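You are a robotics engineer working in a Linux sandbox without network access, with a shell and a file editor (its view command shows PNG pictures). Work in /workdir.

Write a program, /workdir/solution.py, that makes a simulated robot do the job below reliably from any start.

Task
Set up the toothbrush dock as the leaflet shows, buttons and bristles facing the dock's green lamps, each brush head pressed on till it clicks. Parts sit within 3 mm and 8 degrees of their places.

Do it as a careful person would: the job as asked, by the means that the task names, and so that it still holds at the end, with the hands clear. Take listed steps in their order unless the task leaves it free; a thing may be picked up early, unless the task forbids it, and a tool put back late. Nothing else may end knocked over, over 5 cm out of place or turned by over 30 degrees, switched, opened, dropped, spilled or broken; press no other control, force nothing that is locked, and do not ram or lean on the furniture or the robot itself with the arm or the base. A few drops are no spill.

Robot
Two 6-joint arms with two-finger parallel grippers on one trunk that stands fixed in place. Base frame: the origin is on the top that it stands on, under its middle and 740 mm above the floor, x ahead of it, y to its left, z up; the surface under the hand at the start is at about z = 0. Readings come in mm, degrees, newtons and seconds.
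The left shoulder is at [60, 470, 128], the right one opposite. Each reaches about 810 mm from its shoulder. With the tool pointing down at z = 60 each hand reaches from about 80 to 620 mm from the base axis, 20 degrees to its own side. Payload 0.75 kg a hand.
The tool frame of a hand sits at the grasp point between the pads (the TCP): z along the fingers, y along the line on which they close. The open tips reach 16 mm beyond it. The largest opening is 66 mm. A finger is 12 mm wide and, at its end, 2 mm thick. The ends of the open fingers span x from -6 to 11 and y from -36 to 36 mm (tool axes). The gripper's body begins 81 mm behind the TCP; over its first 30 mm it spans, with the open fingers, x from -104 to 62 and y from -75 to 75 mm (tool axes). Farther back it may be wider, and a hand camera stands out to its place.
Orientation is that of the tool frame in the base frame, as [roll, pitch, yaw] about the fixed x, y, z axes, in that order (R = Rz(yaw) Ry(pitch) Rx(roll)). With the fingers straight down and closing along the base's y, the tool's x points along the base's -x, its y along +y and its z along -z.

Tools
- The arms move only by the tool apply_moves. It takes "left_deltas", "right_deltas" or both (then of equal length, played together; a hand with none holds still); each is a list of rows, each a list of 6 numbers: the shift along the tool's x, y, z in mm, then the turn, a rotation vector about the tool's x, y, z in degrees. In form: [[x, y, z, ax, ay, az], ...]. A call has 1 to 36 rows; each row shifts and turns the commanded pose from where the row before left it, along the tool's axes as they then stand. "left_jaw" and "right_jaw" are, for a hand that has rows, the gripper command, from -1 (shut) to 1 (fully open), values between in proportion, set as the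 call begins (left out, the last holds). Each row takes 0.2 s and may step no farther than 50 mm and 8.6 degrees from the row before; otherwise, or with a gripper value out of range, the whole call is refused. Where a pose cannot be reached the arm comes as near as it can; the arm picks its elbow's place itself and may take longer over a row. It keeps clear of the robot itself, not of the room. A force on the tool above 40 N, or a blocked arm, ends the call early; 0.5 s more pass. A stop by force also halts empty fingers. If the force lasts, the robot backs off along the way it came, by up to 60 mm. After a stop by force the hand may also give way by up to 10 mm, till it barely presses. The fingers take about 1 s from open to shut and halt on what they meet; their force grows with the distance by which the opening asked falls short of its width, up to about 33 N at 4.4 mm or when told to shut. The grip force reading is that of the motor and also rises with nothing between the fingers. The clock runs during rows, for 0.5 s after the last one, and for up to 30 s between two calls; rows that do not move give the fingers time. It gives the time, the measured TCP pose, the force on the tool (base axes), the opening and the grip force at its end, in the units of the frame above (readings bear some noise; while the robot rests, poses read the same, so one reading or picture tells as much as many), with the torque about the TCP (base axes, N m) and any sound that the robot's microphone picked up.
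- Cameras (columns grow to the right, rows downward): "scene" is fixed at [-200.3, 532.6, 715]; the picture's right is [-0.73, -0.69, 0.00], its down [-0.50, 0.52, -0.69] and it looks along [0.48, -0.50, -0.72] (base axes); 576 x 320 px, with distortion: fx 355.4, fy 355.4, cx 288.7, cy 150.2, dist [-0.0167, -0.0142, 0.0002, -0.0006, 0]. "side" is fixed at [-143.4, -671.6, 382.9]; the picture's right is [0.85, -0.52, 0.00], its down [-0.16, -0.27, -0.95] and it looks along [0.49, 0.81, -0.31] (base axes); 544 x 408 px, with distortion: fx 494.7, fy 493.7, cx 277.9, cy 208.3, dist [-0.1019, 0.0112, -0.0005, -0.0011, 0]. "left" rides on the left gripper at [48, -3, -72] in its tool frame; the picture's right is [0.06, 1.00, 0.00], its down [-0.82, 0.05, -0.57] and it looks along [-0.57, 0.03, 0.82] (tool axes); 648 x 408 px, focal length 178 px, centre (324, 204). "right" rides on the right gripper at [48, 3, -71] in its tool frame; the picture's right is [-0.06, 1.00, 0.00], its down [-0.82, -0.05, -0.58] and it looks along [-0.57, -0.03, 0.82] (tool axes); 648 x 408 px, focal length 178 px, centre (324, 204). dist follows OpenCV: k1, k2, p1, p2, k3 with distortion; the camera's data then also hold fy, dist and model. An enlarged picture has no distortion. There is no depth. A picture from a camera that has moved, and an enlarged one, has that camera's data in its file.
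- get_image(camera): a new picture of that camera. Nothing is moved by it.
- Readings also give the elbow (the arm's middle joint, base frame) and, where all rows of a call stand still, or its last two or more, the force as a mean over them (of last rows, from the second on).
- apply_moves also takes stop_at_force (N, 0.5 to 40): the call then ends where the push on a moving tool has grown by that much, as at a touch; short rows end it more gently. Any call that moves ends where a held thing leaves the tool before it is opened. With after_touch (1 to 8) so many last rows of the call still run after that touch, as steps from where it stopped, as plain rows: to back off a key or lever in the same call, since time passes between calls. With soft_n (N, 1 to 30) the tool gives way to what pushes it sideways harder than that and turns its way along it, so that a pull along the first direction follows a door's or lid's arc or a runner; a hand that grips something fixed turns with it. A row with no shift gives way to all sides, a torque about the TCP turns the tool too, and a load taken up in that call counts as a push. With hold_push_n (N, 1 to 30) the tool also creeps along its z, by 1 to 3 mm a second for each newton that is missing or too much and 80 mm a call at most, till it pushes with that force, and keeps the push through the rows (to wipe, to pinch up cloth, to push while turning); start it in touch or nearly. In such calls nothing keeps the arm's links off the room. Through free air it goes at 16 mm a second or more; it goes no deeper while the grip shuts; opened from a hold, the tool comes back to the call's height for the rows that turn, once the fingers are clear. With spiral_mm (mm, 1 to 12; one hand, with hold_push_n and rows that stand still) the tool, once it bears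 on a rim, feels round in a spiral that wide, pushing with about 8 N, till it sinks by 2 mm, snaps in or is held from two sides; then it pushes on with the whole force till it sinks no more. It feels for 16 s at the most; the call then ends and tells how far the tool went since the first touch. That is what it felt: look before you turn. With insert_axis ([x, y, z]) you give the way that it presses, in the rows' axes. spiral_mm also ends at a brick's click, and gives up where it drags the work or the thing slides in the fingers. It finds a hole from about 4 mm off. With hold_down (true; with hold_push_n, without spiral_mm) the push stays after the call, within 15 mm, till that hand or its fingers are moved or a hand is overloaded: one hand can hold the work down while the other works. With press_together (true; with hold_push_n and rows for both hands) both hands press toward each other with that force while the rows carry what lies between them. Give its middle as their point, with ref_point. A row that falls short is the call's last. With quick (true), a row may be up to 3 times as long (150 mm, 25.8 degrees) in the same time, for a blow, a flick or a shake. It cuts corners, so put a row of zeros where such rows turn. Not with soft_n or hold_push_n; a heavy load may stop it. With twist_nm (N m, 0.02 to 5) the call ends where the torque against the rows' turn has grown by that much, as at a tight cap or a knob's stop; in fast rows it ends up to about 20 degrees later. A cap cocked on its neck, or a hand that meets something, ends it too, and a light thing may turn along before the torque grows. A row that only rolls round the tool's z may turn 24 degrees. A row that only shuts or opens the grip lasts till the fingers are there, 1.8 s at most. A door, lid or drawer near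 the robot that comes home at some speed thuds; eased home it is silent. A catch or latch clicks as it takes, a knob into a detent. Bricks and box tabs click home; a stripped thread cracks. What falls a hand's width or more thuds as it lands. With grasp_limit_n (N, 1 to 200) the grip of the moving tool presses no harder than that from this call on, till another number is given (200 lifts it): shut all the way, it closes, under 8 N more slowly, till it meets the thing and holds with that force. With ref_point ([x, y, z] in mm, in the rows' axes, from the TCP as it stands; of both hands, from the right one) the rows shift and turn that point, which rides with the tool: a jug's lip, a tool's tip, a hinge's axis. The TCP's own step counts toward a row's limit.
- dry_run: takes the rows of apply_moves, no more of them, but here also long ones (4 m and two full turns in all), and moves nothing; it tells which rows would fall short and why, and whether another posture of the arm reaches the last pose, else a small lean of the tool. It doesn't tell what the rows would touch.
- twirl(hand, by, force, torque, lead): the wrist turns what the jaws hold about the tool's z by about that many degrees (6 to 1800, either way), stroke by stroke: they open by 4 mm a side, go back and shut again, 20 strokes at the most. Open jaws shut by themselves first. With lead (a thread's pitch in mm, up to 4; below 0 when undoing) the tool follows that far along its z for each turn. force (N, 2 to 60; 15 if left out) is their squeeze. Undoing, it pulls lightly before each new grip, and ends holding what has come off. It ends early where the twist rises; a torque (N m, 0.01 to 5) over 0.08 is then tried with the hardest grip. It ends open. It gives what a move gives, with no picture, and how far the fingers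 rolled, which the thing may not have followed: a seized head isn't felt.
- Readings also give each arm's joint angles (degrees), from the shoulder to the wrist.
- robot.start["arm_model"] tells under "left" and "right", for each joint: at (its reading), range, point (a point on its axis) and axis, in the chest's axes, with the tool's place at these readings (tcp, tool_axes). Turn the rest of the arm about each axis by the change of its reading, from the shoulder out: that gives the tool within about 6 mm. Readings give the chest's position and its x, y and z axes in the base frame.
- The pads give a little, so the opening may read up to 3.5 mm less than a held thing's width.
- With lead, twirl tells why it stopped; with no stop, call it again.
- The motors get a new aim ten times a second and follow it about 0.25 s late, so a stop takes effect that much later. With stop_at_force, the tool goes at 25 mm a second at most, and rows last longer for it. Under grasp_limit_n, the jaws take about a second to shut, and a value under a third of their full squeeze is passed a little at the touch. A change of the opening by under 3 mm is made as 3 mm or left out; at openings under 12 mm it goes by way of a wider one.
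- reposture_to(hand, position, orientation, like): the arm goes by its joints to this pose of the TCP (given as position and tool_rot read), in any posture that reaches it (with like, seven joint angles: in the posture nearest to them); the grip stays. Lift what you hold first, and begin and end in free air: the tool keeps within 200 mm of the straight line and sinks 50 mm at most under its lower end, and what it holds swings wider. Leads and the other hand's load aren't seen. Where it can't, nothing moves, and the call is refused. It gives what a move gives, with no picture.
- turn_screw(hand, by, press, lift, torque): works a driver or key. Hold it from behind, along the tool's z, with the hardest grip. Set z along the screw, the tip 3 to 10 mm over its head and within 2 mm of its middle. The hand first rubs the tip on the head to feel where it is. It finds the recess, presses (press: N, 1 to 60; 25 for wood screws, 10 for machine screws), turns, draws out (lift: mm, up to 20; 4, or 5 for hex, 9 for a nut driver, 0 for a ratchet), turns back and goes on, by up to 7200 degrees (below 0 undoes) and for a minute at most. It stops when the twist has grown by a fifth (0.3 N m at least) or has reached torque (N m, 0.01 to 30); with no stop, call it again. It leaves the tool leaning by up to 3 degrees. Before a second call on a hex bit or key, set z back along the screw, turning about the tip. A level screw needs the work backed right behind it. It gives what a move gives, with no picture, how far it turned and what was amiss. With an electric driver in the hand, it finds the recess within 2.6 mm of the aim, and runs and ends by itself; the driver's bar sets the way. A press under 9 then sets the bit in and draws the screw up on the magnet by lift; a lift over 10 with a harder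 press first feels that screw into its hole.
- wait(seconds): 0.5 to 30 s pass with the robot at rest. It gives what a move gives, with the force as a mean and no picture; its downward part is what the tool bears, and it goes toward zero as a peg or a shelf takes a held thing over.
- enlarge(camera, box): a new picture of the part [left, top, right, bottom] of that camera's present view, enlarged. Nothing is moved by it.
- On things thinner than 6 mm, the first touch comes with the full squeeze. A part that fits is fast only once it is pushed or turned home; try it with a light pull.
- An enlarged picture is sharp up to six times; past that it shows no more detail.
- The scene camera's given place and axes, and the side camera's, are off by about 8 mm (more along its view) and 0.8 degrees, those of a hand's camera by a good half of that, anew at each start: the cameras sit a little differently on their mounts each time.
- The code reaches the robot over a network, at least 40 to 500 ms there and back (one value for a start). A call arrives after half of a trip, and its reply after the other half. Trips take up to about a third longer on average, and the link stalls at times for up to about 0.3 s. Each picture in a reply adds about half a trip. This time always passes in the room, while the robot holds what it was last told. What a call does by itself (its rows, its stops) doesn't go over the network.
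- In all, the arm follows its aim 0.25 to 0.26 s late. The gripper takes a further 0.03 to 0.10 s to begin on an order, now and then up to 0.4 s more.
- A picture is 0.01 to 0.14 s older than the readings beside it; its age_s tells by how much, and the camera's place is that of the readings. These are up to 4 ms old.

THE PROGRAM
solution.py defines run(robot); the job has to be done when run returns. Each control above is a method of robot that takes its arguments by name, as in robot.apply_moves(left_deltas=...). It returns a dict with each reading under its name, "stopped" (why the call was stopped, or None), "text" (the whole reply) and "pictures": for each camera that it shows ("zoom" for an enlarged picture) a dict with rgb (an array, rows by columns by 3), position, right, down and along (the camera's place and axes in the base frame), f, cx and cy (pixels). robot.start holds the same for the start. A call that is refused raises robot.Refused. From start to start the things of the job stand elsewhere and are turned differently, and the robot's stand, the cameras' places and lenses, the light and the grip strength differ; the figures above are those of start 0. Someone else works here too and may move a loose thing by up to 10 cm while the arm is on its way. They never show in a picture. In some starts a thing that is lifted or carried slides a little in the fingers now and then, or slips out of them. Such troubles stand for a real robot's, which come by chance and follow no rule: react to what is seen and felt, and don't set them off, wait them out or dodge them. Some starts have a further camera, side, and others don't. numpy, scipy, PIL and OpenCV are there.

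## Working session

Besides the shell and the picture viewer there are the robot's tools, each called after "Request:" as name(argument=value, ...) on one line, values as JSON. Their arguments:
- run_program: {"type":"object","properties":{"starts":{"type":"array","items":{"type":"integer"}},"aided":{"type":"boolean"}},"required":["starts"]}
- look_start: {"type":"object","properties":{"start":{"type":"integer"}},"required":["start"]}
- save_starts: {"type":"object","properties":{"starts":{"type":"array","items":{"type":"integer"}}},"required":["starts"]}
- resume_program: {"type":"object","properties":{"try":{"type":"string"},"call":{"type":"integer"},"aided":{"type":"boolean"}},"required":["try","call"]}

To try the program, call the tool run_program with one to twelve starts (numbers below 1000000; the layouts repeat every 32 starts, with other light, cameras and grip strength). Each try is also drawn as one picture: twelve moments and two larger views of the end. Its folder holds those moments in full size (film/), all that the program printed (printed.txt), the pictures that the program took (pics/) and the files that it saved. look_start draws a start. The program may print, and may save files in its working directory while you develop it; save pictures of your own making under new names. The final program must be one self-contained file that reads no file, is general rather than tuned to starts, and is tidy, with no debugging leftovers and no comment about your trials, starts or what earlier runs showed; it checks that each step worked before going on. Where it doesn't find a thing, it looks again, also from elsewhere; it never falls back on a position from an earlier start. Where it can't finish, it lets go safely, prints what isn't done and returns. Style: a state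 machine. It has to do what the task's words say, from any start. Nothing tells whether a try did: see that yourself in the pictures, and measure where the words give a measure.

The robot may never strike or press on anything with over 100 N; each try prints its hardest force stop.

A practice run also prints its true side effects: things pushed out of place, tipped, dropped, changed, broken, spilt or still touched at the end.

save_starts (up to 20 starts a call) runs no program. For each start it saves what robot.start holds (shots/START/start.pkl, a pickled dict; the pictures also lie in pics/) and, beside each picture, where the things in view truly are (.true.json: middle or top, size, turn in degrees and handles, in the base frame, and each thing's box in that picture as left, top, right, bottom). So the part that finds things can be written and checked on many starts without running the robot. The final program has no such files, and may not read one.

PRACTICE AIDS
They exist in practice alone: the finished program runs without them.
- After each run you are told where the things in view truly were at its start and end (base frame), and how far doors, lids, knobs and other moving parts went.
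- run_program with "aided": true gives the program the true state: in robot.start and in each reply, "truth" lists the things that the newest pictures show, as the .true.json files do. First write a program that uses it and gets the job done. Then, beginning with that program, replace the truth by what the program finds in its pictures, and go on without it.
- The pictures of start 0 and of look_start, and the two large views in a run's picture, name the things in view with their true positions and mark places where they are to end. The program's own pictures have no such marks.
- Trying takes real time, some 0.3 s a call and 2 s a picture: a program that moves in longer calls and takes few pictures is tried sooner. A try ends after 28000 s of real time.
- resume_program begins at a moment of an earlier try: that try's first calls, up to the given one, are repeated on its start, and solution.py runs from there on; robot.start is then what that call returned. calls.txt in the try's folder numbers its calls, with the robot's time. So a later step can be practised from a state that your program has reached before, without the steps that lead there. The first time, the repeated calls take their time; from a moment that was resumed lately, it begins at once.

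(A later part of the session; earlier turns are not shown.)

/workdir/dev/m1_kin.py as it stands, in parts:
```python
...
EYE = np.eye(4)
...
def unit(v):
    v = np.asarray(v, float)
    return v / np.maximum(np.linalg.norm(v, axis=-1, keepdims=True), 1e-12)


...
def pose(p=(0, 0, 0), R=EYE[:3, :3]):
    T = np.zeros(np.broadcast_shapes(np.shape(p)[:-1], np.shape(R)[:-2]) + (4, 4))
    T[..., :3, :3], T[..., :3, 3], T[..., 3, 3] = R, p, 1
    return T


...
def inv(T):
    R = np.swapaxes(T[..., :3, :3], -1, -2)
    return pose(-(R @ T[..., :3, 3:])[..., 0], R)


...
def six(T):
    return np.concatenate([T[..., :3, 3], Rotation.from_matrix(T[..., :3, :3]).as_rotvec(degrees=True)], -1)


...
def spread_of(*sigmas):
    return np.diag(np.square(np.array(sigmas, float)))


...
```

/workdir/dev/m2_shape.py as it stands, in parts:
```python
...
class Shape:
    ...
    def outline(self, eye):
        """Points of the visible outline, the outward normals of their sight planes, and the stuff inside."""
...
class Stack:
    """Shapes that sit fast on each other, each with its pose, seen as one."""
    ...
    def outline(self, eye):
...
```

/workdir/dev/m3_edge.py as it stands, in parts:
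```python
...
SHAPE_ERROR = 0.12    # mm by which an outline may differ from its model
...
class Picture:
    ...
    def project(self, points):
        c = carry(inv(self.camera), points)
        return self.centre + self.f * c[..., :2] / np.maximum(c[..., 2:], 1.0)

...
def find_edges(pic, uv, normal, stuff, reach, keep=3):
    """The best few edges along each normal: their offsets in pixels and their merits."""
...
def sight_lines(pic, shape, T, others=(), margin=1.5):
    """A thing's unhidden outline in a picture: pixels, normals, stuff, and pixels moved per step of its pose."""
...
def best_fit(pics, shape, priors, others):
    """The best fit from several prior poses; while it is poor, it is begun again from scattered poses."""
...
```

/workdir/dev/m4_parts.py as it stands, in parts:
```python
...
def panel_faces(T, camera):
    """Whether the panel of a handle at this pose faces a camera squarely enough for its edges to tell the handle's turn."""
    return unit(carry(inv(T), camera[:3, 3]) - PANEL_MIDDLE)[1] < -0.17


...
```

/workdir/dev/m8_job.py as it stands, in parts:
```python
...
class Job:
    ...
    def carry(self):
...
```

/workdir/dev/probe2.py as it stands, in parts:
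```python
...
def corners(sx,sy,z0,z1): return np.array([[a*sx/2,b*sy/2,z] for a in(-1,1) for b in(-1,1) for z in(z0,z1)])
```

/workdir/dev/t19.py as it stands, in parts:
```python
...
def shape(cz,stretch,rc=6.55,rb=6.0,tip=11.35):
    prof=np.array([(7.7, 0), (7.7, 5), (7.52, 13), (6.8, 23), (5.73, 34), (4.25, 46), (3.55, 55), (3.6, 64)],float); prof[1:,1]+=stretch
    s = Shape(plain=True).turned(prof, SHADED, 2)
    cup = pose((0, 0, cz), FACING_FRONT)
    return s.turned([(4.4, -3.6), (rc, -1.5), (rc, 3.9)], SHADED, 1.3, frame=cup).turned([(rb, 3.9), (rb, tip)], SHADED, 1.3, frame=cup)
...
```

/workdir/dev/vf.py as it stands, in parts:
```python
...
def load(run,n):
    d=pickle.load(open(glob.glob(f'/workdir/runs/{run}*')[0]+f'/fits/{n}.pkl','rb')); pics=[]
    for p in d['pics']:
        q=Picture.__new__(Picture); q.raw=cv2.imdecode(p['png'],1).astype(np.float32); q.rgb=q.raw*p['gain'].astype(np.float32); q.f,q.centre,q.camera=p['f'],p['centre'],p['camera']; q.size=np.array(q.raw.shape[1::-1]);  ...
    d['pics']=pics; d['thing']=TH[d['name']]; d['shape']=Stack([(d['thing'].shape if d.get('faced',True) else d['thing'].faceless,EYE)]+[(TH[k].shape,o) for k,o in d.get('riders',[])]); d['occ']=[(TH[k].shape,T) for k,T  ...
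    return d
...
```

View /tmp/b.png

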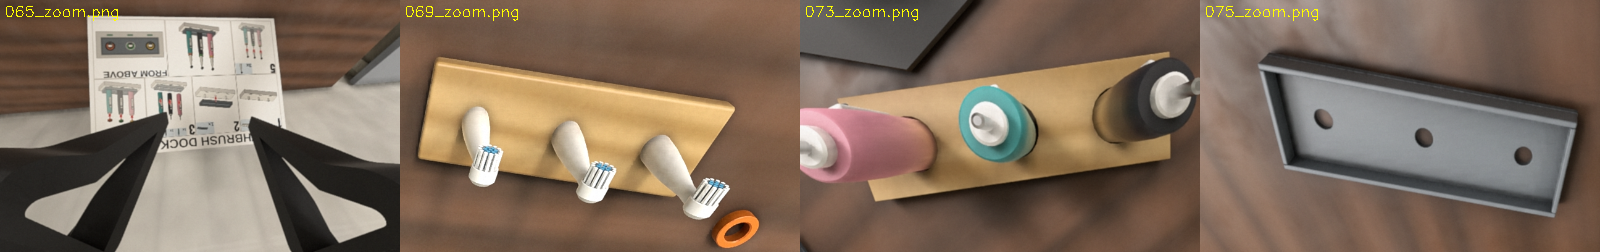

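View /tmp/a.png

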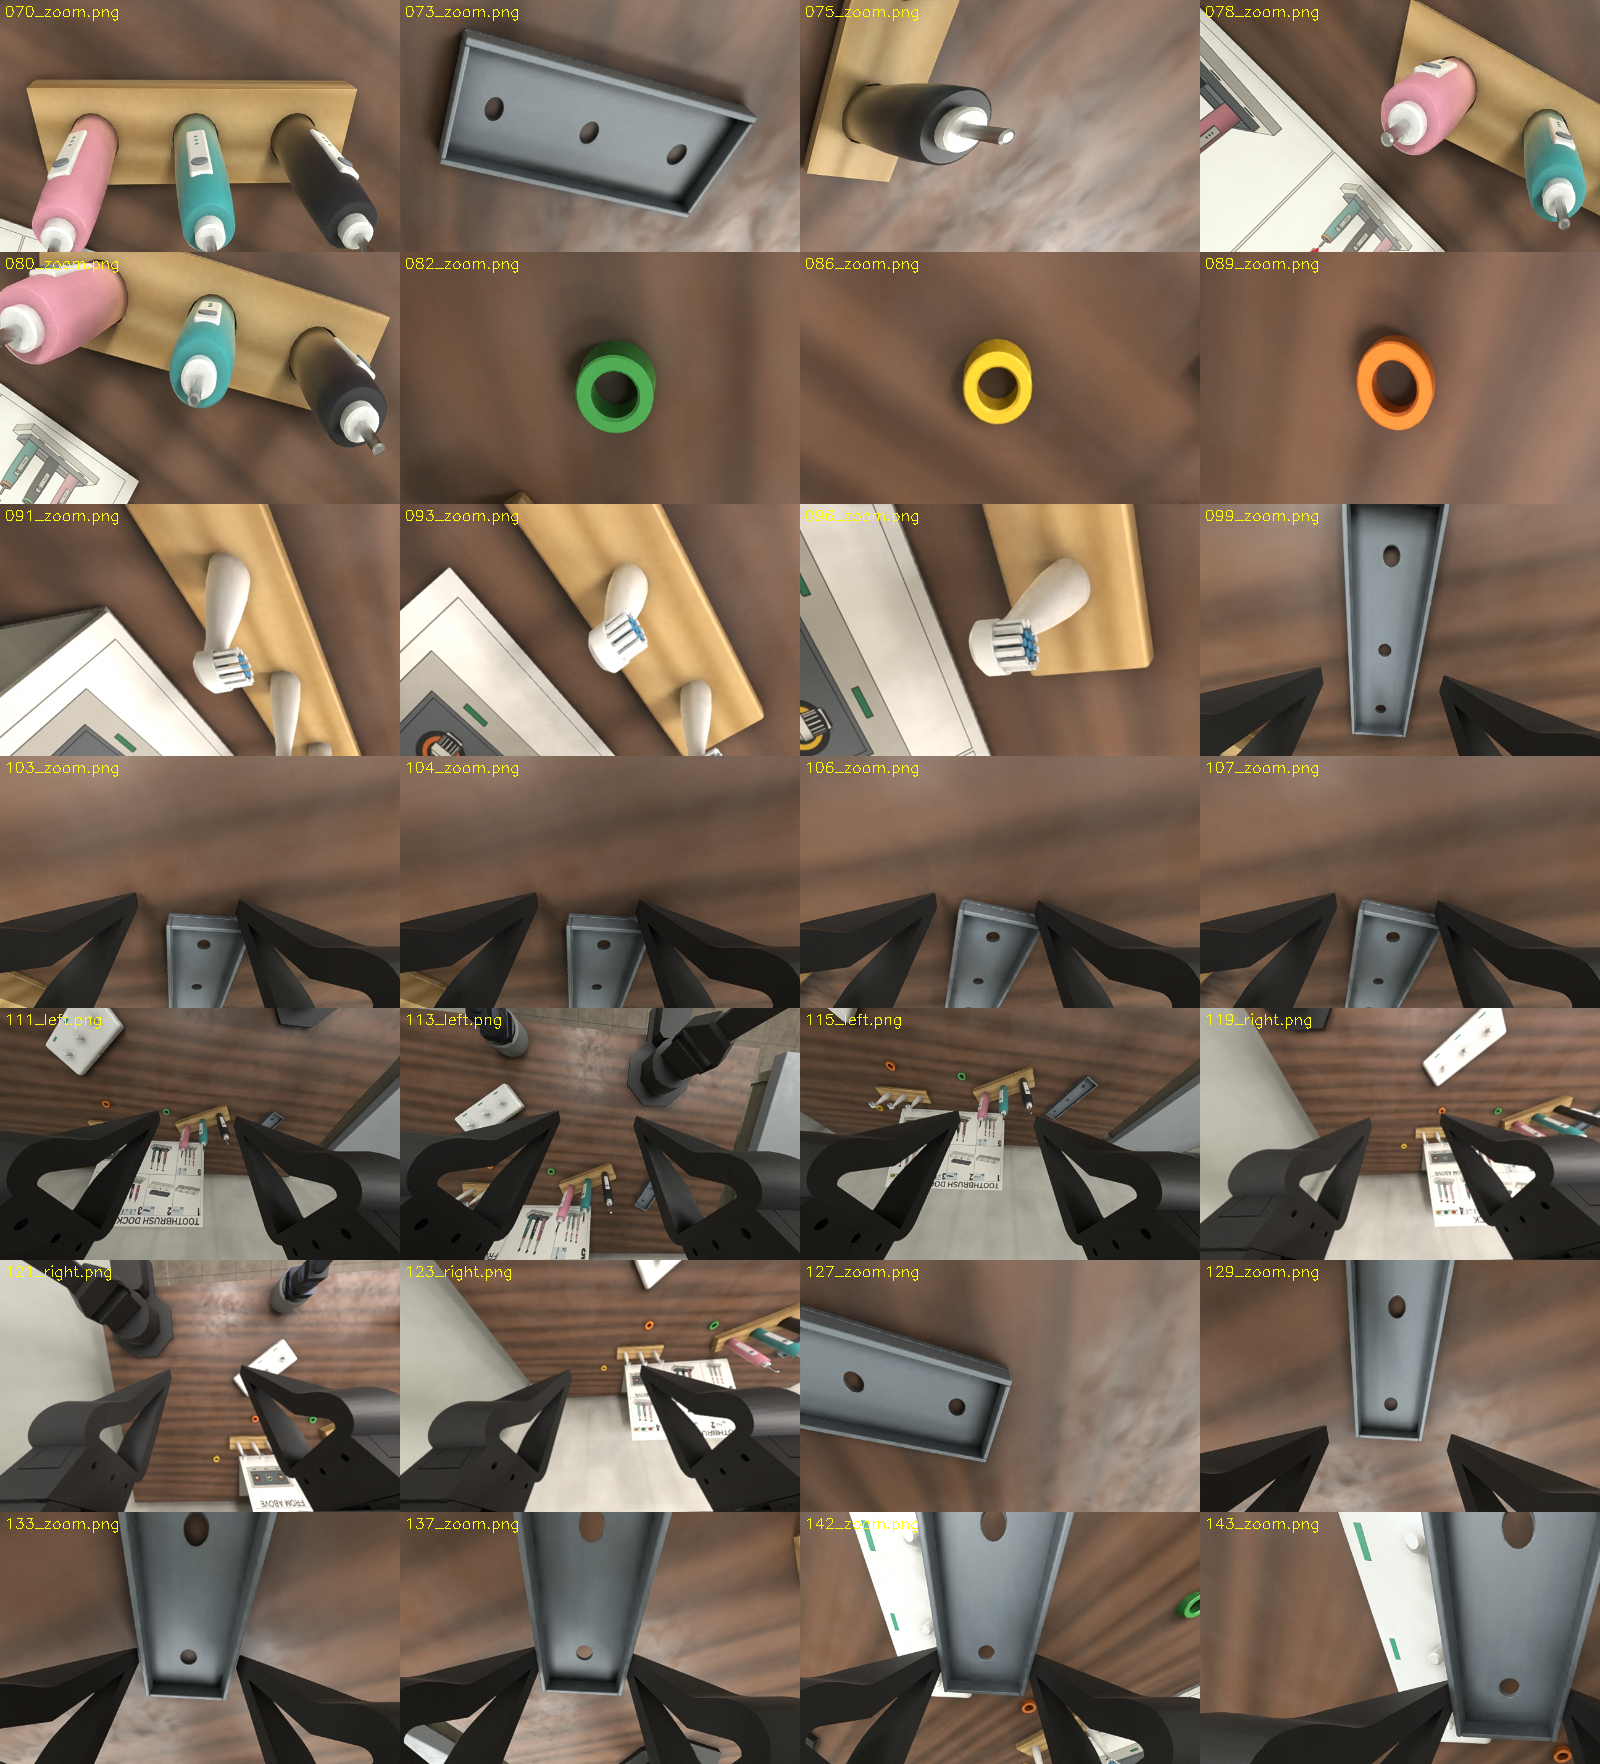

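```bash
cd /workdir/dev; cat rf.py; sed -n 1,30p dev_trace.py | cut -c1-260; ls /workdir/runs | wc -l; du -sh /workdir/runs; df -h /workdir | tail -1
```

```text
import sys,time
from vf import *
def refit(d):
    return best_fit(d['pics'],d['shape'],[(d['T']@s,moved_spread(pose(R=s[:3,:3].T),d['cov'])) for s in d['starts']],d['occ'])
if __name__=='__main__':
    run=sys.argv[1]; ims=[]; show='-v' in sys.argv
    for a in [a for a in sys.argv[2:] if a!='-v']:
        d=load(run,a); t=time.time(); f=refit(d)
        print(a,d['name'],f"old {d['share']:.2f} new {f.share:.2f} n {f.count} miss {f.miss:.2f} sur {f.surprise:.1f}",six(inv(d['fit'])@f.T),f'{time.time()-t:.2f}s')
        if show:
            im=draw(d['pics'][0],[(d['shape'],f.T)],d['occ']); cv2.putText(im,f"{a} {d['name']} {f.share:.2f}",(20,20),0,.6,(255,255,0),2); ims.append(im)
    if show:
        c=min(len(ims),3) if len(ims)!=4 else 2; w=648 if len(ims)<=4 else 520
        mont(ims,c,w=w,h=w*408//648)
import pickle, time, os
np.set_printoptions(precision=2, suppress=True, linewidth=220)
_LOG = open('log.txt', 'w'); _T0 = time.time(); _N = {'fit': 0, 'call': 0, 't': 0, 'truth': {}}
def trace(*a):
    print(f"[{_N['call']} t{_N['t']:.0f}]", *[round(x, 2) if isinstance(x, float) else x for x in a], file=_LOG, flush=True)
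def trace_move(arm, reply, rows):
    trace('   mv', arm.side[0], rows, arm.tool[:3, 3].round(), 'err', arm.goal - arm.q, 'cmd', arm.command - arm.q, 'q', arm.q.round(), 'F', arm.force.round(), 'w', arm.opening, reply['stopped'] or '',
          _extra(reply))
    if _extra(reply): trace('TEXT', _extra(reply))
def _extra(reply): return ' | '.join(l for l in reply['text'].splitlines() if not l.startswith(('t:', 'left_', 'right_', 'chest', 'left joints', 'right joints')))
def _true(t, T):
    c = carry(T, t.middle); tr = [x for x in _N.get('now') or [] if all(w in x['name'] for w in t.name.split()[:2])]
    if not tr: return ''
    x = min(tr, key=lambda x: np.linalg.norm(x['centre'] - c))
    return f"true {np.round(x['centre'], 1).tolist()} {x['yaw']:.0f}" + ''.join(f' {k}={v}' for k, v in x.items() if k not in ('name', 'centre', 'yaw', 'box', 'size'))
def trace_fit(pics, thing, T, cov, others, fit, starts):
    _N['fit'] += 1; n = _N['fit']; pic = pics[0]
    trace(' fit', n, thing.name, pic.arm.side[0], f'share {fit.share:.2f} n {fit.count} miss {fit.miss:.2f} sur {fit.surprise:.1f} f {pic.f:.0f}', 'moved', six(inv(T) @ fit.T), _true(thing, fit.T))
    os.makedirs('fits', exist_ok=True)
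    pickle.dump(dict(pics=[dict(png=cv2.imencode('.png', p.raw.astype(np.uint8))[1], gain=(p.rgb.sum((0, 1)) / p.raw.sum((0, 1))), f=p.f, centre=p.centre, camera=p.camera) for p in pics],
                     name=thing.name, faced=thing.faced, T=T, cov=cov, fit=fit.T, share=fit.share, starts=np.array(starts), opening=pic.opening, tool=pic.arm.tool_at(pic.q),
                     riders=[(t.name, o) for t, o in thing.riders.items()], others=[(t.name, t.T) for t in _N['job'].eyes.known(thing) if any(s is t.shape for s, _ in others)]), open(f'fits/{n}.pkl', 'wb'))
def trace_state(job, state):
    _N['job'] = job
    trace('STATE', state.name, job.step.part.name if job.step else '', f'real {time.time() - _T0:.0f} cpu {time.process_time():.0f}')
    os.makedirs('st', exist_ok=True)
    if not os.path.exists(f"st/{_N['call']}.pkl"): _Out(open(f"st/{_N['call']}.pkl", 'wb'), job).dump((job, state, _N['call'], _N['truth']))
class _Out(pickle.Pickler):
    def __init__(s, f, job): super().__init__(f); s.job = job
    def persistent_id(s, o):
156
19G	/workdir/runs
/dev/vda        252G   21G   61G  26% /
```

```bash
cd /workdir/dev; cat m4_parts.py | sed -n 1,214p
```

```text
from m3_edge import *  # BUILD-DROP
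# ---------------------------------------------------------------- the things of the job (mm; buttons, bristles and lamps face -y)

FACING_FRONT = spin(0, 90.0)
DOCK_TOP, POST_PITCH, POST_Y, POST_TOP = 24.0, 60.0, 5.4, 42.0
TRAY_FLOOR = 4.0
SHOULDER_TOP, COLLAR_TOP, SHAFT_TOP = 140.2, 149.3, 175.0
PANEL_MIDDLE, CUP_MIDDLE = np.array([0, -12, 81.3]), np.array([0, 0, 71.0])
BRUSH_TOP = 255.0   # of a finished brush on the dock
BRUSHES = ((PINK, YELLOW), (BLACK, GREEN), (TEAL, ORANGE))   # handle and ring, from the left as the lamps face you
COLOUR_NAMES = {PINK: "pink", BLACK: "black", TEAL: "teal", YELLOW: "yellow", GREEN: "green", ORANGE: "orange"}


def dock_shape():
    shape = Shape().box((200, 85, 22), (0, 0, DOCK_TOP - 11), ROUNDED, 4, 6.55)
    for k in (-1, 0, 1):
        shape.patch((15.8, 3.84), pose((k * POST_PITCH, -31, DOCK_TOP + 0.2)), LAMP, 1.5)
    return shape


def tray_shape():
    shape = Shape().box((172, 56, 16), (0, 0, 8), SLATE, 4, 1.0, solid=False).patch((166.7, 50.7), pose((0, 0, 15.55)), WHITE, 4, hollow=True)
    for k in (-1, 0, 1):
        shape.circle(5.45, TRAY_FLOOR, (0, 1), (-1, 0), SLATE, 28, marking=True, frame=pose((k * POST_PITCH, 0, 0)))
    for k in (-1, 1):
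        shape.solid(box_corners((171.4, 1.9, 15.4), (0, k * 26.75, 8))).solid(box_corners((1.9, 55.4, 15.4), (k * 84.75, 0, 8)))
    return shape.solid(box_corners((171.4, 55.4, 3.4), (0, 0, 2)))


def handle_shape(colour, panel=True):
    shape = Shape().turned([(12.0, 0), (13.9, 3), (13.9, 30), (14.0, 60), (13.9, 90), (13.25, 115), (11.85, 139), (10.6, SHOULDER_TOP)], colour, 2.5, 32)
    shape.thin_below(85.0, 0 if colour == BLACK else 1)   # seen from above, its glossy flanks mirror what lies around
    shape.turned([(6.55, SHOULDER_TOP), (6.55, COLLAR_TOP - 1.1), (5.45, COLLAR_TOP)], WHITE, 1.7)
    shape.turned([(2.04, COLLAR_TOP), (2.04, SHAFT_TOP - 0.6), (1.44, SHAFT_TOP)], STEEL, 1.7, 12)
    if panel:
        shape.box((10.55, 5, 61.5), PANEL_MIDDLE, WHITE, 2, 0.8)
        for side in (-1, 1):
            for (y0, z0), (y1, z1) in (((-12.8, 53), (-12.7, 90)), ((-12.7, 90), (-12.15, 110))):
                shape.line((side * 5.275, y0, z0), (side * 5.275, y1, z1), (side, 0, 0), (0, -1, 0), colour, 2, marking=True)
        shape.circle(4.55, 15.1, (0, 1), (1, 0), BUTTON, 16, marking=True, frame=pose((0, 0, 100.3), FACING_FRONT))
    return shape


def ring_shape(colour):
    shape = Shape().turned([(11.05, 0), (11.5, 0.45), (11.5, 8.55), (11.05, 9)], colour, 1.6, 56)
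    shape.bore = radius, low, high = 6.92, 0.85, 8.15
    shape.circle(radius + low, 9, (0, 1), (-1, 1), colour, 40)
    return shape.circle(radius, high, (-1, 1), (-1, 0), colour, 40).circle(radius, low, (-1, 0), (-1, -1), colour, 40)


def head_shape():
    shape = Shape(plain=True).turned([(7.7, 0), (7.7, 6.5), (7.52, 14.5), (6.8, 24.5), (5.73, 35.5), (4.25, 47.5), (3.55, 56.5), (3.6, 65.5)], SHADED, 2)
    cup = pose(CUP_MIDDLE, FACING_FRONT)
    return shape.turned([(4.4, -3.6), (6.55, -1.5), (6.55, 3.9)], SHADED, 1.3, frame=cup).turned([(6.0, 3.9), (6.0, 11.35)], SHADED, 1.3, frame=cup)


def finger_shape(width):
    """Both fingers in the tool's frame at an opening."""
    shape = Shape()
    for s in (-1, 1):
        y = s * (width / 2 - 0.08)
        front, back, outer = np.array([8.6, y, 16]), np.array([-1.4, y, 16]), np.array([8.6, y + s * 1.75, 16])
        rise_front, rise_back = np.array([0.201, s * 0.448, -1]), np.array([-0.359, s * 0.101, -1])
        shape.line(outer + rise_front, outer + 22 * rise_front, (1, 0, -0.3), (0, s, 1), BLACK, 0.7, marking=True)
        shape.line(front - (0.7, 0, 0), back + (0.7, 0, 0), (0, -s * 0.3, -1), (0, -s, 1), BLACK, 0.4, marking=True)
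        shape.line(back + rise_back, back + 40 * rise_back, (1, 0, 0), (-0.3, -s, 0), BLACK, 1.2, marking=True)
    return shape


def finger_hull(width, side):
    return np.array([(x, side * (width / 2 + y), 16 - up) for up in (0, 85)
                     for x in (-1.4 - 0.36 * up, 8.6 + 0.2 * up) for y in (0.1 * up, 1.75 + 0.45 * up)])


def finger_cover(width):
    """What the fingers hide from the hand's camera, in the tool's frame."""
    return Shape().solid(finger_hull(width, -1)).solid(finger_hull(width, 1))


def balls_along(a, b, radius, count):
    return np.column_stack([np.linspace(a, b, count), np.full(count, radius)])


def around(radius, heights, count):
    a, z = mesh(np.arange(count) * 2 * np.pi / count, heights)
    return np.column_stack([radius * np.cos(a), radius * np.sin(a), z])


def slab_probes(size, z):
    """Points on a flat thing and points just beside it."""
    x, y = mesh(np.linspace(-1, 1, 8) * (size[0] / 2 - 9), np.linspace(-1, 1, 3) * (size[1] / 2 - 9))
    inner = np.column_stack([x, y, 0 * x + z])
    x, y = np.hstack([mesh(np.linspace(-0.85, 0.85, 7), (-1, 1)), mesh((-1, 1), np.linspace(-0.6, 0.6, 4))])
    return inner, np.column_stack([x * (size[0] / 2 + 14), y * (size[1] / 2 + 14), 0 * x + size[2] / 2])


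def panel_faces(T, camera):
    """Whether the panel of a handle at this pose faces a camera squarely enough for its edges to tell the handle's turn."""
    return unit(carry(inv(T), camera[:3, 3]) - PANEL_MIDDLE)[1] < -0.17


class Thing:
    """Something on the table: how it looks, the room it takes (boxes, rods and balls) and where it is."""

    def __init__(self, name, kind, shape, stuff, size, probes, boxes=None, rods=(), balls=np.zeros((0, 4))):
        self.name, self.kind, self.shape, self.stuff, self.size = name, kind, shape, stuff, np.array(size, float)
        self.inner, self.outer = probes
        self.middle = self.size * UP / 2
        self.boxes = [(pose(self.middle), self.size / 2)] if boxes is None else boxes
        self.rods, self.balls = rods, balls
        self.T = None          # pose, while it is known
        self.was = None        # its pose before it was lost
        self.misses = 0        # searches in a row that did not find it
        self.fell_at = None    # where it left the fingers, if it did
        self.faced = True      # whether it is known where its front is
        self.sighted = False   # of a handle: whether its panel was seen squarely since it last moved
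        self.faceless = None   # of a handle: its shape without the panel
        self.level = None      # its height, while it stands upright on something known
        self.rests_on = None   # the thing that carries it, if it isn't the table
        self.riders = {}       # the things that sit fast on it, with their poses in its frame
        self.mark = None       # its number in the calibration
        self.last_view = None  # the arm that last measured it, and its joint angles then
        self.holder = None     # the holder that it comes in
        self.slots = []        # of a holder: where its parts stand

    @property
    def top(self):
        return min(self.size[2] + (5.0 if self.was is None else self.was[2, 3]), BRUSH_TOP)

    @property
    def rides(self):
        return self.rests_on is not None and self in self.rests_on.riders

    @property
    def pieces(self):
        return [(self, EYE)] + list(self.riders.items())

    def whole(self, T, camera):
        """The shape of the thing at a pose, with its riders; a handle's panel counts only if it faces the camera."""
        front = self.faced and panel_faces(T, camera)
        return Stack([(piece.shape if front or piece.faceless is None else piece.faceless, offset) for piece, offset in self.pieces])

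    def bounds(self, margin=0.0):
        """Corners of a box round the thing and its riders."""
        size = np.append(self.size[:2], max(offset[2, 3] + piece.size[2] for piece, offset in self.pieces))
        return box_corners(size + 2 * margin, size * UP / 2)

    def put(self, T):
        for piece, offset in self.pieces:
            piece.T = T @ offset


def make_dock():
    size = (200, 85, DOCK_TOP)
    posts = [((k * POST_PITCH, POST_Y, 20), (k * POST_PITCH, POST_Y, POST_TOP - 4.5), 4.5) for k in (-1, 0, 1)]
    return Thing("dock", "dock", dock_shape(), WHITE, size, slab_probes(size, DOCK_TOP), rods=posts)


def make_tray():
    size = (172, 56, 16)
    x, y = mesh(np.linspace(-78, 78, 9), (-20, 0, 20))
    walls = [(pose((0, k * 26.8, 8)), np.array([86, 1.2, 8])) for k in (-1, 1)] + [(pose((k * 84.8, 0, 8)), np.array([1.2, 28, 8])) for k in (-1, 1)]
    return Thing("drip tray", "tray", tray_shape(), SLATE, size, slab_probes(size, 8), walls, balls=np.column_stack([x, y, 0 * x + 8, 0 * x + 8]))


def make_handle(colour):
    probes = around(3, np.linspace(22, 130, 8), 2), np.vstack([around(26, (40, 85, 125), 6), around(4, (-22, 172), 3)])
    handle = Thing(COLOUR_NAMES[colour] + " handle", "handle", handle_shape(colour), colour, (28, 28, SHAFT_TOP), probes, [],
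                   [((0, 0, 14), (0, 0, 128), 14), ((0, 0, 140), (0, 0, 170), 5)], balls_along((0, 0, 14), (0, 0, 130), 14, 8))
    handle.faced, handle.faceless = False, handle_shape(colour, panel=False)
    return handle


def make_ring(colour):
    return Thing(COLOUR_NAMES[colour] + " ring", "ring", ring_shape(colour), colour, (23, 23, 9), (around(9.2, [6], 10), around(21, [4], 10)), [],
                 [((0, 0, -2), (0, 0, -1), 11.5)], np.column_stack([around(7, [4.5], 6), np.full(6, 4.5)]))


def make_head(number):
    probes = around(1, np.linspace(5, 70, 9), 2), np.vstack([around(18, (10, 35, 60), 6), around(3, (-13, 90), 3)])
    return Thing(f"brush head {number}", "head", head_shape(), WHITE, (15.4, 15.4, 77.5), probes, [],
                 [((0, 0, 8), (0, 0, 61), 7.5), ((0, 0, 70.5), (0, -5, 70.5), 7.5)], balls_along((0, 0, 8), (0, -2, 69.5), 8, 5))


def make_holder(name, size, pitch, level, peg_top=0.0):
    holder = Thing(name, "holder", Shape().box(size, (0, 0, size[2] / 2), WOOD, 4, 1.0), WOOD, size, slab_probes(size, size[2]),
                   rods=[((k * pitch, 0, 0), (k * pitch, 0, peg_top - 2), 2) for k in (-1, 0, 1) if peg_top])
    holder.slots = [pose((k * pitch, 0, level)) for k in (-1, 0, 1)]
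    return holder


def make_holders():
    return make_holder("handle block", (200, 56, 24), 65, 5), make_holder("peg board", (170, 50, 12), 55, 12, 28)


def make_leaflet():
    face = pose((0, -48, 132.5), spin(0, 90 - np.degrees(np.arctan2(96, 265))))
    shape = Shape().patch((420, 282), face, WHITE, 8).solid(np.array([(x, y, z) for x in (-210, 210) for y, z in ((-95, 0), (96, 0), (0, 264))]))
    x, y = mesh(np.linspace(-198, 198, 9), (-130, -90, -30, 40))
    inner = carry(face, np.column_stack([x, y, 0 * x]))
    x, y = np.hstack([mesh(np.linspace(-200, 200, 9), [-162]), mesh((-232, 232), (-135, -115, -95, -70))])
    boxes = [(face @ pose((0, 0, -10)), np.array([210, 141, 10])), (pose((0, 48, 132.5)), np.array([210, 48, 132.5]))]
    return Thing("leaflet", "leaflet", shape, WHITE, (420, 193, 265), (inner, carry(face, np.column_stack([x, y, 0 * x]))), boxes)


def make_pole():
    """The pole between the arms, which is part of the robot."""
    foot, knee = np.array([0.0, 0, 108]), np.array([-156.0, -5, 573])
    shape = Shape().turned([(52, 0), (52, 112)], BLACK, 200, 4).turned([(25, 0), (25, 490)], BLACK, 900, 4, pose(foot, swing(UP, knee - foot)))
    pole = Thing("pole", "pole", shape, BLACK, (330, 104, 580), (None, None), [], [((0, 0, 0), (0, 0, 66), 54), (foot, knee, 28)])
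    pole.T = EYE
    return pole
```

```bash
cd /workdir/dev; cat vf.py | cut -c1-250; cat > t80.py <<'EOF'
import sys,glob,re,os,pickle
from rf import *
def stats(d,T):
    pic=d['pics'][0]; shape=d['shape']
    uv,normal,stuff,J=sight_lines(pic,shape,T,d['occ'])
    if len(uv)<8: return None
    off,mer=find_edges(pic,uv,normal,stuff,4)
    slack=np.hypot(1,SHAPE_ERROR*np.linalg.norm(J[:,:3],axis=1))
    good=np.where(mer>0.15,np.abs(off),99).min(1)/slack<1.5
    M=inv(pic.camera)@T; pts,nn,_=shape.outline(inv(M)[:3,3]); allv=pic.project(carry(T,pts))
    idx=np.linalg.norm(uv[:,None]-allv[None],axis=2).argmin(1); pts=pts[idx]
    half=np.abs(shape.corners[:,0]).max()
    fx=np.abs(unit(J[:,:3])[:,0])>0.4
    end=(np.abs(pts[:,0])>half-8)&fx
    return good.mean(),fx.sum(),good[fx].mean() if fx.any() else -1,end.sum(),good[end].mean() if end.any() else -1
if __name__=='__main__':
    out=[]
    for r in sorted(glob.glob('/workdir/runs/04[1235]_*'))+sorted(glob.glob('/workdir/runs/039_*')):
        run=os.path.basename(r); state=''
        for l in open(r+'/log.txt'):
            if ' STATE ' in l: state=l.split()[3]
            m=re.search(r' fit (\d+) (drip tray|dock|peg board|handle block) . share ([\d.]+)',l)
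            if m and float(m[3])>=0.45:
                d=load(run,m[1]); s=stats(d,d['fit'])
                if s: out.append((m[2],state,run,m[1])+s)
    pickle.dump(out,open('/tmp/ends.pkl','wb'))
    for k in ('drip tray','dock','peg board','handle block'):
        o=[x for x in out if x[0]==k]; print(k,len(o))
        for x in sorted(o,key=lambda x:x[8])[:14]: print('  ',x[1:4],'share %.2f  xn %d xs %.2f  en %d es %.2f'%x[4:])
EOF
time python3 t80.py
```

```text
import sys,pickle,glob
from dbg import *
from m7_eyes import *
def things():
    L=[make_pole(),make_dock(),make_leaflet(),make_tray(),*make_holders()]
    L+=[make_handle(c) for c,_ in BRUSHES]+[make_ring(c) for _,c in BRUSHES]+[make_head(k) for k in(1,2,3)]
    return {t.name:t for t in L}
TH=things()
def load(run,n):
    d=pickle.load(open(glob.glob(f'/workdir/runs/{run}*')[0]+f'/fits/{n}.pkl','rb')); pics=[]
    for p in d['pics']:
        q=Picture.__new__(Picture); q.raw=cv2.imdecode(p['png'],1).astype(np.float32); q.rgb=q.raw*p['gain'].astype(np.float32); q.f,q.centre,q.camera=p['f'],p['centre'],p['camera']; q.size=np.array(q.raw.shape[1::-1]); q.arm=None; pics.append(q)
    d['pics']=pics; d['thing']=TH[d['name']]; d['shape']=Stack([(d['thing'].shape if d.get('faced',True) else d['thing'].faceless,EYE)]+[(TH[k].shape,o) for k,o in d.get('riders',[])]); d['occ']=[(TH[k].shape,T) for k,T in d['others']]+[(finger_cover
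    return d
if __name__=='__main__':
    run=sys.argv[1]; ims=[]
    for a in sys.argv[2:]:
        d=load(run,a.rstrip('pr'))
        for p in d['pics']:
            im=draw(p,[] if a.endswith('r') else [(d['shape'],d['T'] if a.endswith('p') else d['fit'])],d['occ'])
            cv2.putText(im,f"{a} {d['name']} {d['share']:.2f}",(20,20),0,.6,(255,255,0),2); ims.append(im)
    c=min(len(ims),3) if len(ims)!=4 else 2; w=648 if len(ims)<=4 else 520
    mont(ims,c,w=w,h=w*408//648)Traceback (most recent call last):
  File "/workdir/dev/t80.py", line 24, in <module>
    d=load(run,m[1]); s=stats(d,d['fit'])
                        ~~~~~^^^^^^^^^^^^
  File "/workdir/dev/t80.py", line 12, in stats
    half=np.abs(shape.corners[:,0]).max()
                ^^^^^^^^^^^^^
AttributeError: 'Stack' object has no attribute 'corners'

real	0m0.410s
user	0m0.554s
sys	0m0.052s
```

```bash
cd /workdir/dev; sed -i "s/half=np.abs(shape.corners\[:,0\]).max()/half=d['thing'].size[0]\/2/" t80.py; time python3 t80.py; sed -n '/^class Stack/,$p' m2_shape.py
```

```text
drip tray 534
   ('PICK', '039_start79', '135') share 0.75  xn 0 xs -1.00  en 0 es -1.00
   ('PICK', '039_start79', '212') share 0.54  xn 13 xs 0.69  en 0 es -1.00
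   ('PICK', '039_start79', '133') share 0.63  xn 4 xs 0.00  en 4 es 0.00
   ('PICK', '039_start79', '213') share 0.80  xn 29 xs 0.31  en 1 es 0.00
   ('PICK', '039_start79', '211') share 0.77  xn 60 xs 0.38  en 27 es 0.33
   ('PICK', '039_start79', '215') share 0.62  xn 42 xs 0.38  en 23 es 0.39
   ('PICK', '039_start79', '226') share 0.69  xn 67 xs 0.57  en 27 es 0.44
   ('ALIGN', '045_start1001', '26') share 0.89  xn 83 xs 0.78  en 27 es 0.48
   ('PICK', '039_start79', '225') share 0.69  xn 67 xs 0.58  en 27 es 0.48
   ('PICK', '039_start79', '217') share 0.74  xn 50 xs 0.40  en 31 es 0.48
   ('PICK', '043_start76', '24') share 0.90  xn 22 xs 0.95  en 2 es 0.50
   ('PICK', '043_start76', '25') share 0.90  xn 22 xs 0.95  en 2 es 0.50
   ('SET_DOWN', '043_start76', '26') share 0.82  xn 22 xs 0.95  en 2 es 0.50
   ('SET_DOWN', '043_start76', '27') share 0.85  xn 22 xs 0.95  en 2 es 0.50
dock 932
   ('ALIGN', '043_start76', '46') share 1.00  xn 12 xs 1.00  en 0 es -1.00
   ('ALIGN', '043_start78', '28') share 1.00  xn 9 xs 1.00  en 0 es -1.00
   ('ALIGN', '043_start82', '28') share 1.00  xn 15 xs 1.00  en 0 es -1.00
   ('CHECK', '039_start59', '255') share 1.00  xn 0 xs -1.00  en 0 es -1.00
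   ('SURVEY', '039_start79', '121') share 0.88  xn 24 xs 0.62  en 18 es 0.50
   ('SURVEY', '042_start81', '2') share 0.88  xn 56 xs 0.61  en 38 es 0.58
   ('SURVEY', '039_start62', '7') share 0.93  xn 54 xs 0.72  en 36 es 0.58
   ('SURVEY', '039_start79', '110') share 0.95  xn 54 xs 0.81  en 36 es 0.72
   ('SURVEY', '042_start81', '3') share 0.80  xn 58 xs 0.72  en 40 es 0.78
   ('SURVEY', '039_start79', '161') share 0.75  xn 58 xs 0.84  en 40 es 0.78
   ('VERIFY', '043_start80', '255') share 0.98  xn 39 xs 0.90  en 21 es 0.81
   ('SURVEY', '039_start79', '123') share 0.93  xn 39 xs 0.85  en 24 es 0.83
   ('SURVEY', '042_start81', '1') share 0.88  xn 58 xs 0.72  en 40 es 0.85
   ('SURVEY', '039_start54', '3') share 0.98  xn 56 xs 0.93  en 38 es 0.89
peg board 34
   ('SURVEY', '043_start80', '10') share 0.95  xn 26 xs 0.77  en 26 es 0.77
   ('SURVEY', '041_start70', '10') share 0.96  xn 24 xs 0.79  en 24 es 0.79
   ('SURVEY', '043_start74', '10') share 0.85  xn 24 xs 0.79  en 24 es 0.79
   ('SURVEY', '039_start63', '10') share 0.96  xn 24 xs 0.79  en 24 es 0.79
   ('SURVEY', '041_start65', '10') share 0.88  xn 26 xs 0.81  en 26 es 0.81
   ('SURVEY', '042_start145', '10') share 0.88  xn 26 xs 0.81  en 26 es 0.81
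   ('SURVEY', '042_start81', '10') share 0.87  xn 26 xs 0.81  en 26 es 0.81
   ('SURVEY', '043_start75', '10') share 0.88  xn 26 xs 0.81  en 26 es 0.81
   ('SURVEY', '039_start58', '10') share 0.88  xn 26 xs 0.81  en 26 es 0.81
   ('SURVEY', '041_start71', '10') share 0.88  xn 26 xs 0.85  en 26 es 0.85
   ('SURVEY', '043_start77', '10') share 0.88  xn 26 xs 0.85  en 26 es 0.85
   ('SURVEY', '043_start78', '10') share 0.88  xn 26 xs 0.85  en 26 es 0.85
   ('SURVEY', '045_start1001', '10') share 0.88  xn 26 xs 0.85  en 26 es 0.85
   ('SURVEY', '039_start59', '10') share 0.88  xn 26 xs 0.85  en 26 es 0.85
handle block 34
   ('SURVEY', '045_start1001', '11') share 0.84  xn 28 xs 0.25  en 28 es 0.25
   ('SURVEY', '041_start68', '11') share 0.77  xn 28 xs 0.29  en 28 es 0.29
   ('SURVEY', '041_start73', '11') share 0.89  xn 28 xs 0.50  en 28 es 0.50
   ('SURVEY', '039_start61', '11') share 0.74  xn 28 xs 0.50  en 28 es 0.50
   ('SURVEY', '043_start80', '11') share 0.73  xn 28 xs 0.54  en 28 es 0.54
   ('SURVEY', '039_start66', '11') share 0.73  xn 28 xs 0.57  en 28 es 0.57
   ('SURVEY', '043_start82', '11') share 0.73  xn 28 xs 0.64  en 28 es 0.64
   ('SURVEY', '043_start76', '11') share 0.74  xn 28 xs 0.68  en 28 es 0.68
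   ('SURVEY', '039_start54', '11') share 0.76  xn 28 xs 0.68  en 28 es 0.68
   ('SURVEY', '041_start65', '11') share 0.74  xn 34 xs 0.74  en 34 es 0.74
   ('SURVEY', '039_start55', '11') share 0.72  xn 34 xs 0.74  en 34 es 0.74
   ('SURVEY', '042_start113', '11') share 0.75  xn 34 xs 0.76  en 34 es 0.76
   ('SURVEY', '043_start74', '11') share 0.76  xn 34 xs 0.79  en 34 es 0.79
   ('SURVEY', '039_start59', '11') share 0.78  xn 34 xs 0.79  en 34 es 0.79
class Stack:
    """Shapes that sit fast on each other, each with its pose, seen as one."""

    def __init__(self, pieces):
        self.pieces = pieces

    def outline(self, eye):
        found = []
        for shape, T in self.pieces:
            points, normals, stuffs = shape.outline(carry(inv(T), eye))
            points, normals = carry(T, points), normals @ T[:3, :3].T
            free, lifted = np.ones(len(points), bool), points + 0.35 * normals + 1.5 * unit(eye - points)
            for other, place in self.pieces:
                if other is not shape:
                    free &= ~other.blocks(carry(inv(place), eye), carry(inv(place), lifted), 0.2)
            found.append((points[free], normals[free], stuffs[free]))
        return [np.concatenate(column) for column in zip(*found)]
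real	0m21.592s
user	0m20.638s
sys	0m0.499s
```

```bash
cd /workdir/dev; cat > t81.py <<'EOF'
from t80 import *
import random,collections
out=pickle.load(open('/tmp/ends.pkl','rb')); random.seed(1)
for k in ('drip tray','dock','peg board','handle block'):
    o=[x for x in out if x[0]==k and '039_start79' not in x[2]]
    print(k,'true es percentiles',np.percentile([x[8] for x in o if x[7]>=8],[0,1,5,25,50]).round(2),'few ends',collections.Counter(x[1] for x in o if x[7]<8), 'share',np.percentile([x[4] for x in o],[0,1,5,25,50]).round(2))
    res=[]
    for x in random.sample(o,min(len(o),60)):
        d=load(x[2],x[3]); 
        for dx in (random.choice((-60,60)),random.choice((-1,1))*random.uniform(15,100)):
            T=d['fit']@pose((dx,0,0)); f=best_fit(d['pics'],d['shape'],[(T,spread_of(4,4,1,.6,.6,3))],d['occ'])
            off=six(inv(d['fit'])@f.T)
            if f.share>0.45 and abs(off[0])>3:
                s=stats(d,f.T); res.append((x[1],x[2],x[3],round(off[0]))+s)
    print(' wrong fits accepted',len(res),'share',np.percentile([r[4] for r in res],[0,50,90,100]).round(2))
    for r in sorted(res,key=lambda r:-(r[8] if r[7]>=8 else 2))[:12]: print('  ',r[:4],'share %.2f  xn %d xs %.2f  en %d es %.2f'%r[4:])
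EOF
time python3 t81.py
```

```text
drip tray true es percentiles [0.48 0.62 0.7  0.96 1.  ] few ends Counter({'PICK': 3, 'SET_DOWN': 2}) share [0.7  0.78 0.82 0.92 0.96]
 wrong fits accepted 102 share [0.45 0.64 0.8  0.85]
   ('PICK', '039_start57', '25', -60) share 0.63  xn 29 xs 0.90  en 3 es 0.00
   ('PICK', '039_start66', '31', 28) share 0.56  xn 60 xs 0.10  en 0 es -1.00
   ('PICK', '042_start113', '25', 59) share 0.56  xn 8 xs 0.12  en 0 es -1.00
   ('PICK', '042_start113', '25', -47) share 0.62  xn 4 xs 0.00  en 4 es 0.00
   ('PICK', '042_start113', '24', 59) share 0.56  xn 8 xs 0.12  en 0 es -1.00
   ('PICK', '042_start113', '24', 81) share 0.47  xn 15 xs 0.40  en 0 es -1.00
   ('PICK', '043_start76', '32', 18) share 0.64  xn 67 xs 0.06  en 27 es 0.15
   ('PICK', '039_start62', '30', 37) share 0.59  xn 67 xs 0.06  en 27 es 0.15
   ('PICK', '041_start65', '22', 60) share 0.82  xn 75 xs 0.59  en 35 es 0.11
   ('PICK', '043_start76', '30', -33) share 0.55  xn 67 xs 0.04  en 27 es 0.11
   ('ALIGN', '043_start75', '31', -86) share 0.53  xn 47 xs 0.06  en 27 es 0.11
   ('CHECK', '039_start55', '37', -62) share 0.53  xn 95 xs 0.20  en 35 es 0.09
dock true es percentiles [0.58 0.91 0.98 1.   1.  ] few ends Counter({'ALIGN': 38, 'CHECK': 27, 'VERIFY': 1, 'PICK': 1}) share [0.74 0.95 0.99 1.   1.  ]
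 wrong fits accepted 86 share [0.44 0.64 0.89 1.  ]
   ('VERIFY', '041_start68', '226', -60) share 0.76  xn 20 xs 0.60  en 5 es 0.00
   ('ALIGN', '041_start70', '95', -60) share 0.97  xn 12 xs 0.75  en 3 es 0.00
   ('ALIGN', '041_start70', '95', -60) share 0.97  xn 12 xs 0.75  en 3 es 0.00
   ('CHECK', '041_start71', '116', -60) share 0.90  xn 16 xs 0.75  en 4 es 0.00
   ('ALIGN', '043_start83', '86', -60) share 0.96  xn 12 xs 0.75  en 3 es 0.00
   ('CHECK', '041_start73', '55', -60) share 0.78  xn 20 xs 0.60  en 5 es 0.00
   ('CHECK', '043_start74', '92', 60) share 0.66  xn 23 xs 0.52  en 5 es 0.00
   ('ALIGN', '043_start82', '69', 60) share 0.91  xn 9 xs 0.67  en 3 es 0.00
   ('ALIGN', '043_start82', '69', 14) share 0.44  xn 15 xs 0.00  en 3 es 0.00
   ('VERIFY', '043_start75', '211', 60) share 0.84  xn 18 xs 0.67  en 6 es 0.00
   ('VERIFY', '043_start75', '211', -60) share 0.78  xn 19 xs 0.63  en 4 es 0.00
   ('VERIFY', '043_start74', '204', 60) share 0.67  xn 25 xs 0.48  en 7 es 0.00
peg board true es percentiles [0.77 0.78 0.79 0.81 0.86] few ends Counter() share [0.84 0.84 0.85 0.88 0.88]
 wrong fits accepted 62 share [0.45 0.59 0.66 0.74]
   ('SURVEY', '041_start64', '10', 77) share 0.61  xn 14 xs 0.36  en 14 es 0.36
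   ('SURVEY', '041_start73', '10', -37) share 0.64  xn 14 xs 0.36  en 14 es 0.36
   ('SURVEY', '043_start74', '10', 85) share 0.62  xn 12 xs 0.33  en 12 es 0.33
   ('SURVEY', '045_start1001', '10', -37) share 0.66  xn 14 xs 0.29  en 14 es 0.29
   ('SURVEY', '039_start59', '10', 59) share 0.54  xn 20 xs 0.20  en 20 es 0.20
   ('SURVEY', '043_start75', '10', 61) share 0.48  xn 26 xs 0.19  en 26 es 0.19
   ('SURVEY', '042_start89', '10', 69) share 0.53  xn 16 xs 0.19  en 16 es 0.19
   ('SURVEY', '039_start55', '10', -54) share 0.63  xn 12 xs 0.17  en 12 es 0.17
   ('SURVEY', '039_start55', '10', 63) share 0.50  xn 24 xs 0.17  en 24 es 0.17
   ('SURVEY', '043_start76', '10', -38) share 0.54  xn 25 xs 0.16  en 25 es 0.16
   ('SURVEY', '041_start71', '10', 80) share 0.53  xn 14 xs 0.14  en 14 es 0.14
   ('SURVEY', '043_start77', '10', -60) share 0.64  xn 14 xs 0.14  en 14 es 0.14
handle block true es percentiles [0.25 0.26 0.41 0.68 0.82] few ends Counter() share [0.72 0.72 0.73 0.75 0.76]
 wrong fits accepted 57 share [0.46 0.53 0.65 0.8 ]
   ('SURVEY', '039_start62', '11', -50) share 0.60  xn 24 xs 0.42  en 24 es 0.42
   ('SURVEY', '039_start54', '11', -49) share 0.63  xn 20 xs 0.35  en 20 es 0.35
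   ('SURVEY', '039_start56', '11', -49) share 0.52  xn 34 xs 0.32  en 34 es 0.32
   ('SURVEY', '039_start66', '11', -49) share 0.57  xn 20 xs 0.30  en 20 es 0.30
   ('SURVEY', '043_start78', '11', -60) share 0.50  xn 24 xs 0.29  en 24 es 0.29
   ('SURVEY', '039_start66', '11', -38) share 0.58  xn 25 xs 0.24  en 25 es 0.24
   ('SURVEY', '039_start54', '11', 46) share 0.58  xn 14 xs 0.21  en 14 es 0.21
   ('SURVEY', '043_start80', '11', -49) share 0.48  xn 34 xs 0.21  en 34 es 0.21
   ('SURVEY', '041_start65', '11', 49) share 0.56  xn 20 xs 0.20  en 20 es 0.20
   ('SURVEY', '039_start58', '11', -49) share 0.55  xn 20 xs 0.20  en 20 es 0.20
   ('SURVEY', '043_start75', '11', 49) share 0.53  xn 22 xs 0.18  en 22 es 0.18
   ('SURVEY', '039_start61', '11', -49) share 0.57  xn 25 xs 0.16  en 25 es 0.16
real	0m53.711s
user	0m53.732s
sys	0m0.172s
```

```bash
cd /workdir/dev; cat > t82.py <<'EOF'
from t80 import *
import random,collections
random.seed(2); L=[]
for r in sorted(glob.glob('/workdir/runs/04[1235]_*'))+sorted(glob.glob('/workdir/runs/039_*')):
    run=os.path.basename(r); state=''; last=None
    for l in open(r+'/log.txt'):
        if ' STATE ' in l: state=l.split()[3]
        m=re.search(r'^\[(\d+).* fit (\d+) (\w+ (?:handle|ring)) . share ([\d.]+)',l)
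        if m and float(m[4])>=0.45 and m[1]!=last and state in('SURVEY','PICK','FIND_FRONT','CHECK','VERIFY'): L.append((m[3],state,run,m[2],float(m[4]))); last=m[1]
pickle.dump(L,open('/tmp/hl.pkl','wb'))
for name in sorted({x[0] for x in L}):
    o=[x for x in L if x[0]==name]; kind=name.split()[1]
    print(name,len(o),'true share',np.percentile([x[4] for x in o],[0,1,5,25,50]).round(2))
    for other in [n for n in TH if n.endswith(kind) and n!=name]:
        res=[]
        for x in random.sample([x for x in o if x[1] in('SURVEY','PICK')],30):
            d=load(x[2],x[3]); t=TH[other]; shape=Stack([(t.shape if d['faced'] and kind=='handle' and panel_faces(d['fit'],d['pics'][0].camera) or kind=='ring' else t.faceless,EYE)])
            res.append(best_fit(d['pics'],shape,[(d['fit'],spread_of(2,2,1,.6,.6,3))],d['occ']).share)
        print('    taken for',other,np.percentile(res,[0,50,75,90,100]).round(2))
EOF
time python3 t82.py; grep -h "LOST" /workdir/runs/0[234]*/log.txt | awk '{print $4,$5}' | sort | uniq -c
```

```text
black handle 367 true share [0.56 0.68 0.74 0.86 0.89]
    taken for pink handle [0.18 0.48 0.52 0.53 0.68]
    taken for teal handle [0.16 0.48 0.52 0.54 0.63]
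green ring 203 true share [0.63 0.64 0.7  0.81 0.88]
    taken for yellow ring [0.01 0.04 0.07 0.16 0.33]
    taken for orange ring [0.   0.   0.   0.01 0.03]
orange ring 196 true share [0.68 0.77 0.9  0.96 0.98]
    taken for yellow ring [0. 0. 0. 0. 0.]
    taken for green ring [0. 0. 0. 0. 0.]
pink handle 388 true share [0.47 0.72 0.77 0.84 0.88]
    taken for black handle [0.49 0.55 0.63 0.68 0.81]
    taken for teal handle [0.31 0.48 0.52 0.57 0.64]
teal handle 351 true share [0.6  0.63 0.7  0.82 0.87]
    taken for pink handle [0.   0.49 0.56 0.57 0.62]
    taken for black handle [0.49 0.67 0.71 0.81 0.88]
yellow ring 201 true share [0.45 0.53 0.74 0.94 0.98]
    taken for green ring [0. 0. 0. 0. 0.]
    taken for orange ring [0.   0.04 0.1  0.14 0.25]
      5 black handle
     15 brush head
      4 dock 
     16 drip tray
     10 green ring
      7 orange ring
      1 pink handle
      2 teal handle
      7 yellow ring
real	0m53.775s
user	0m53.635s
sys	0m0.184s
```

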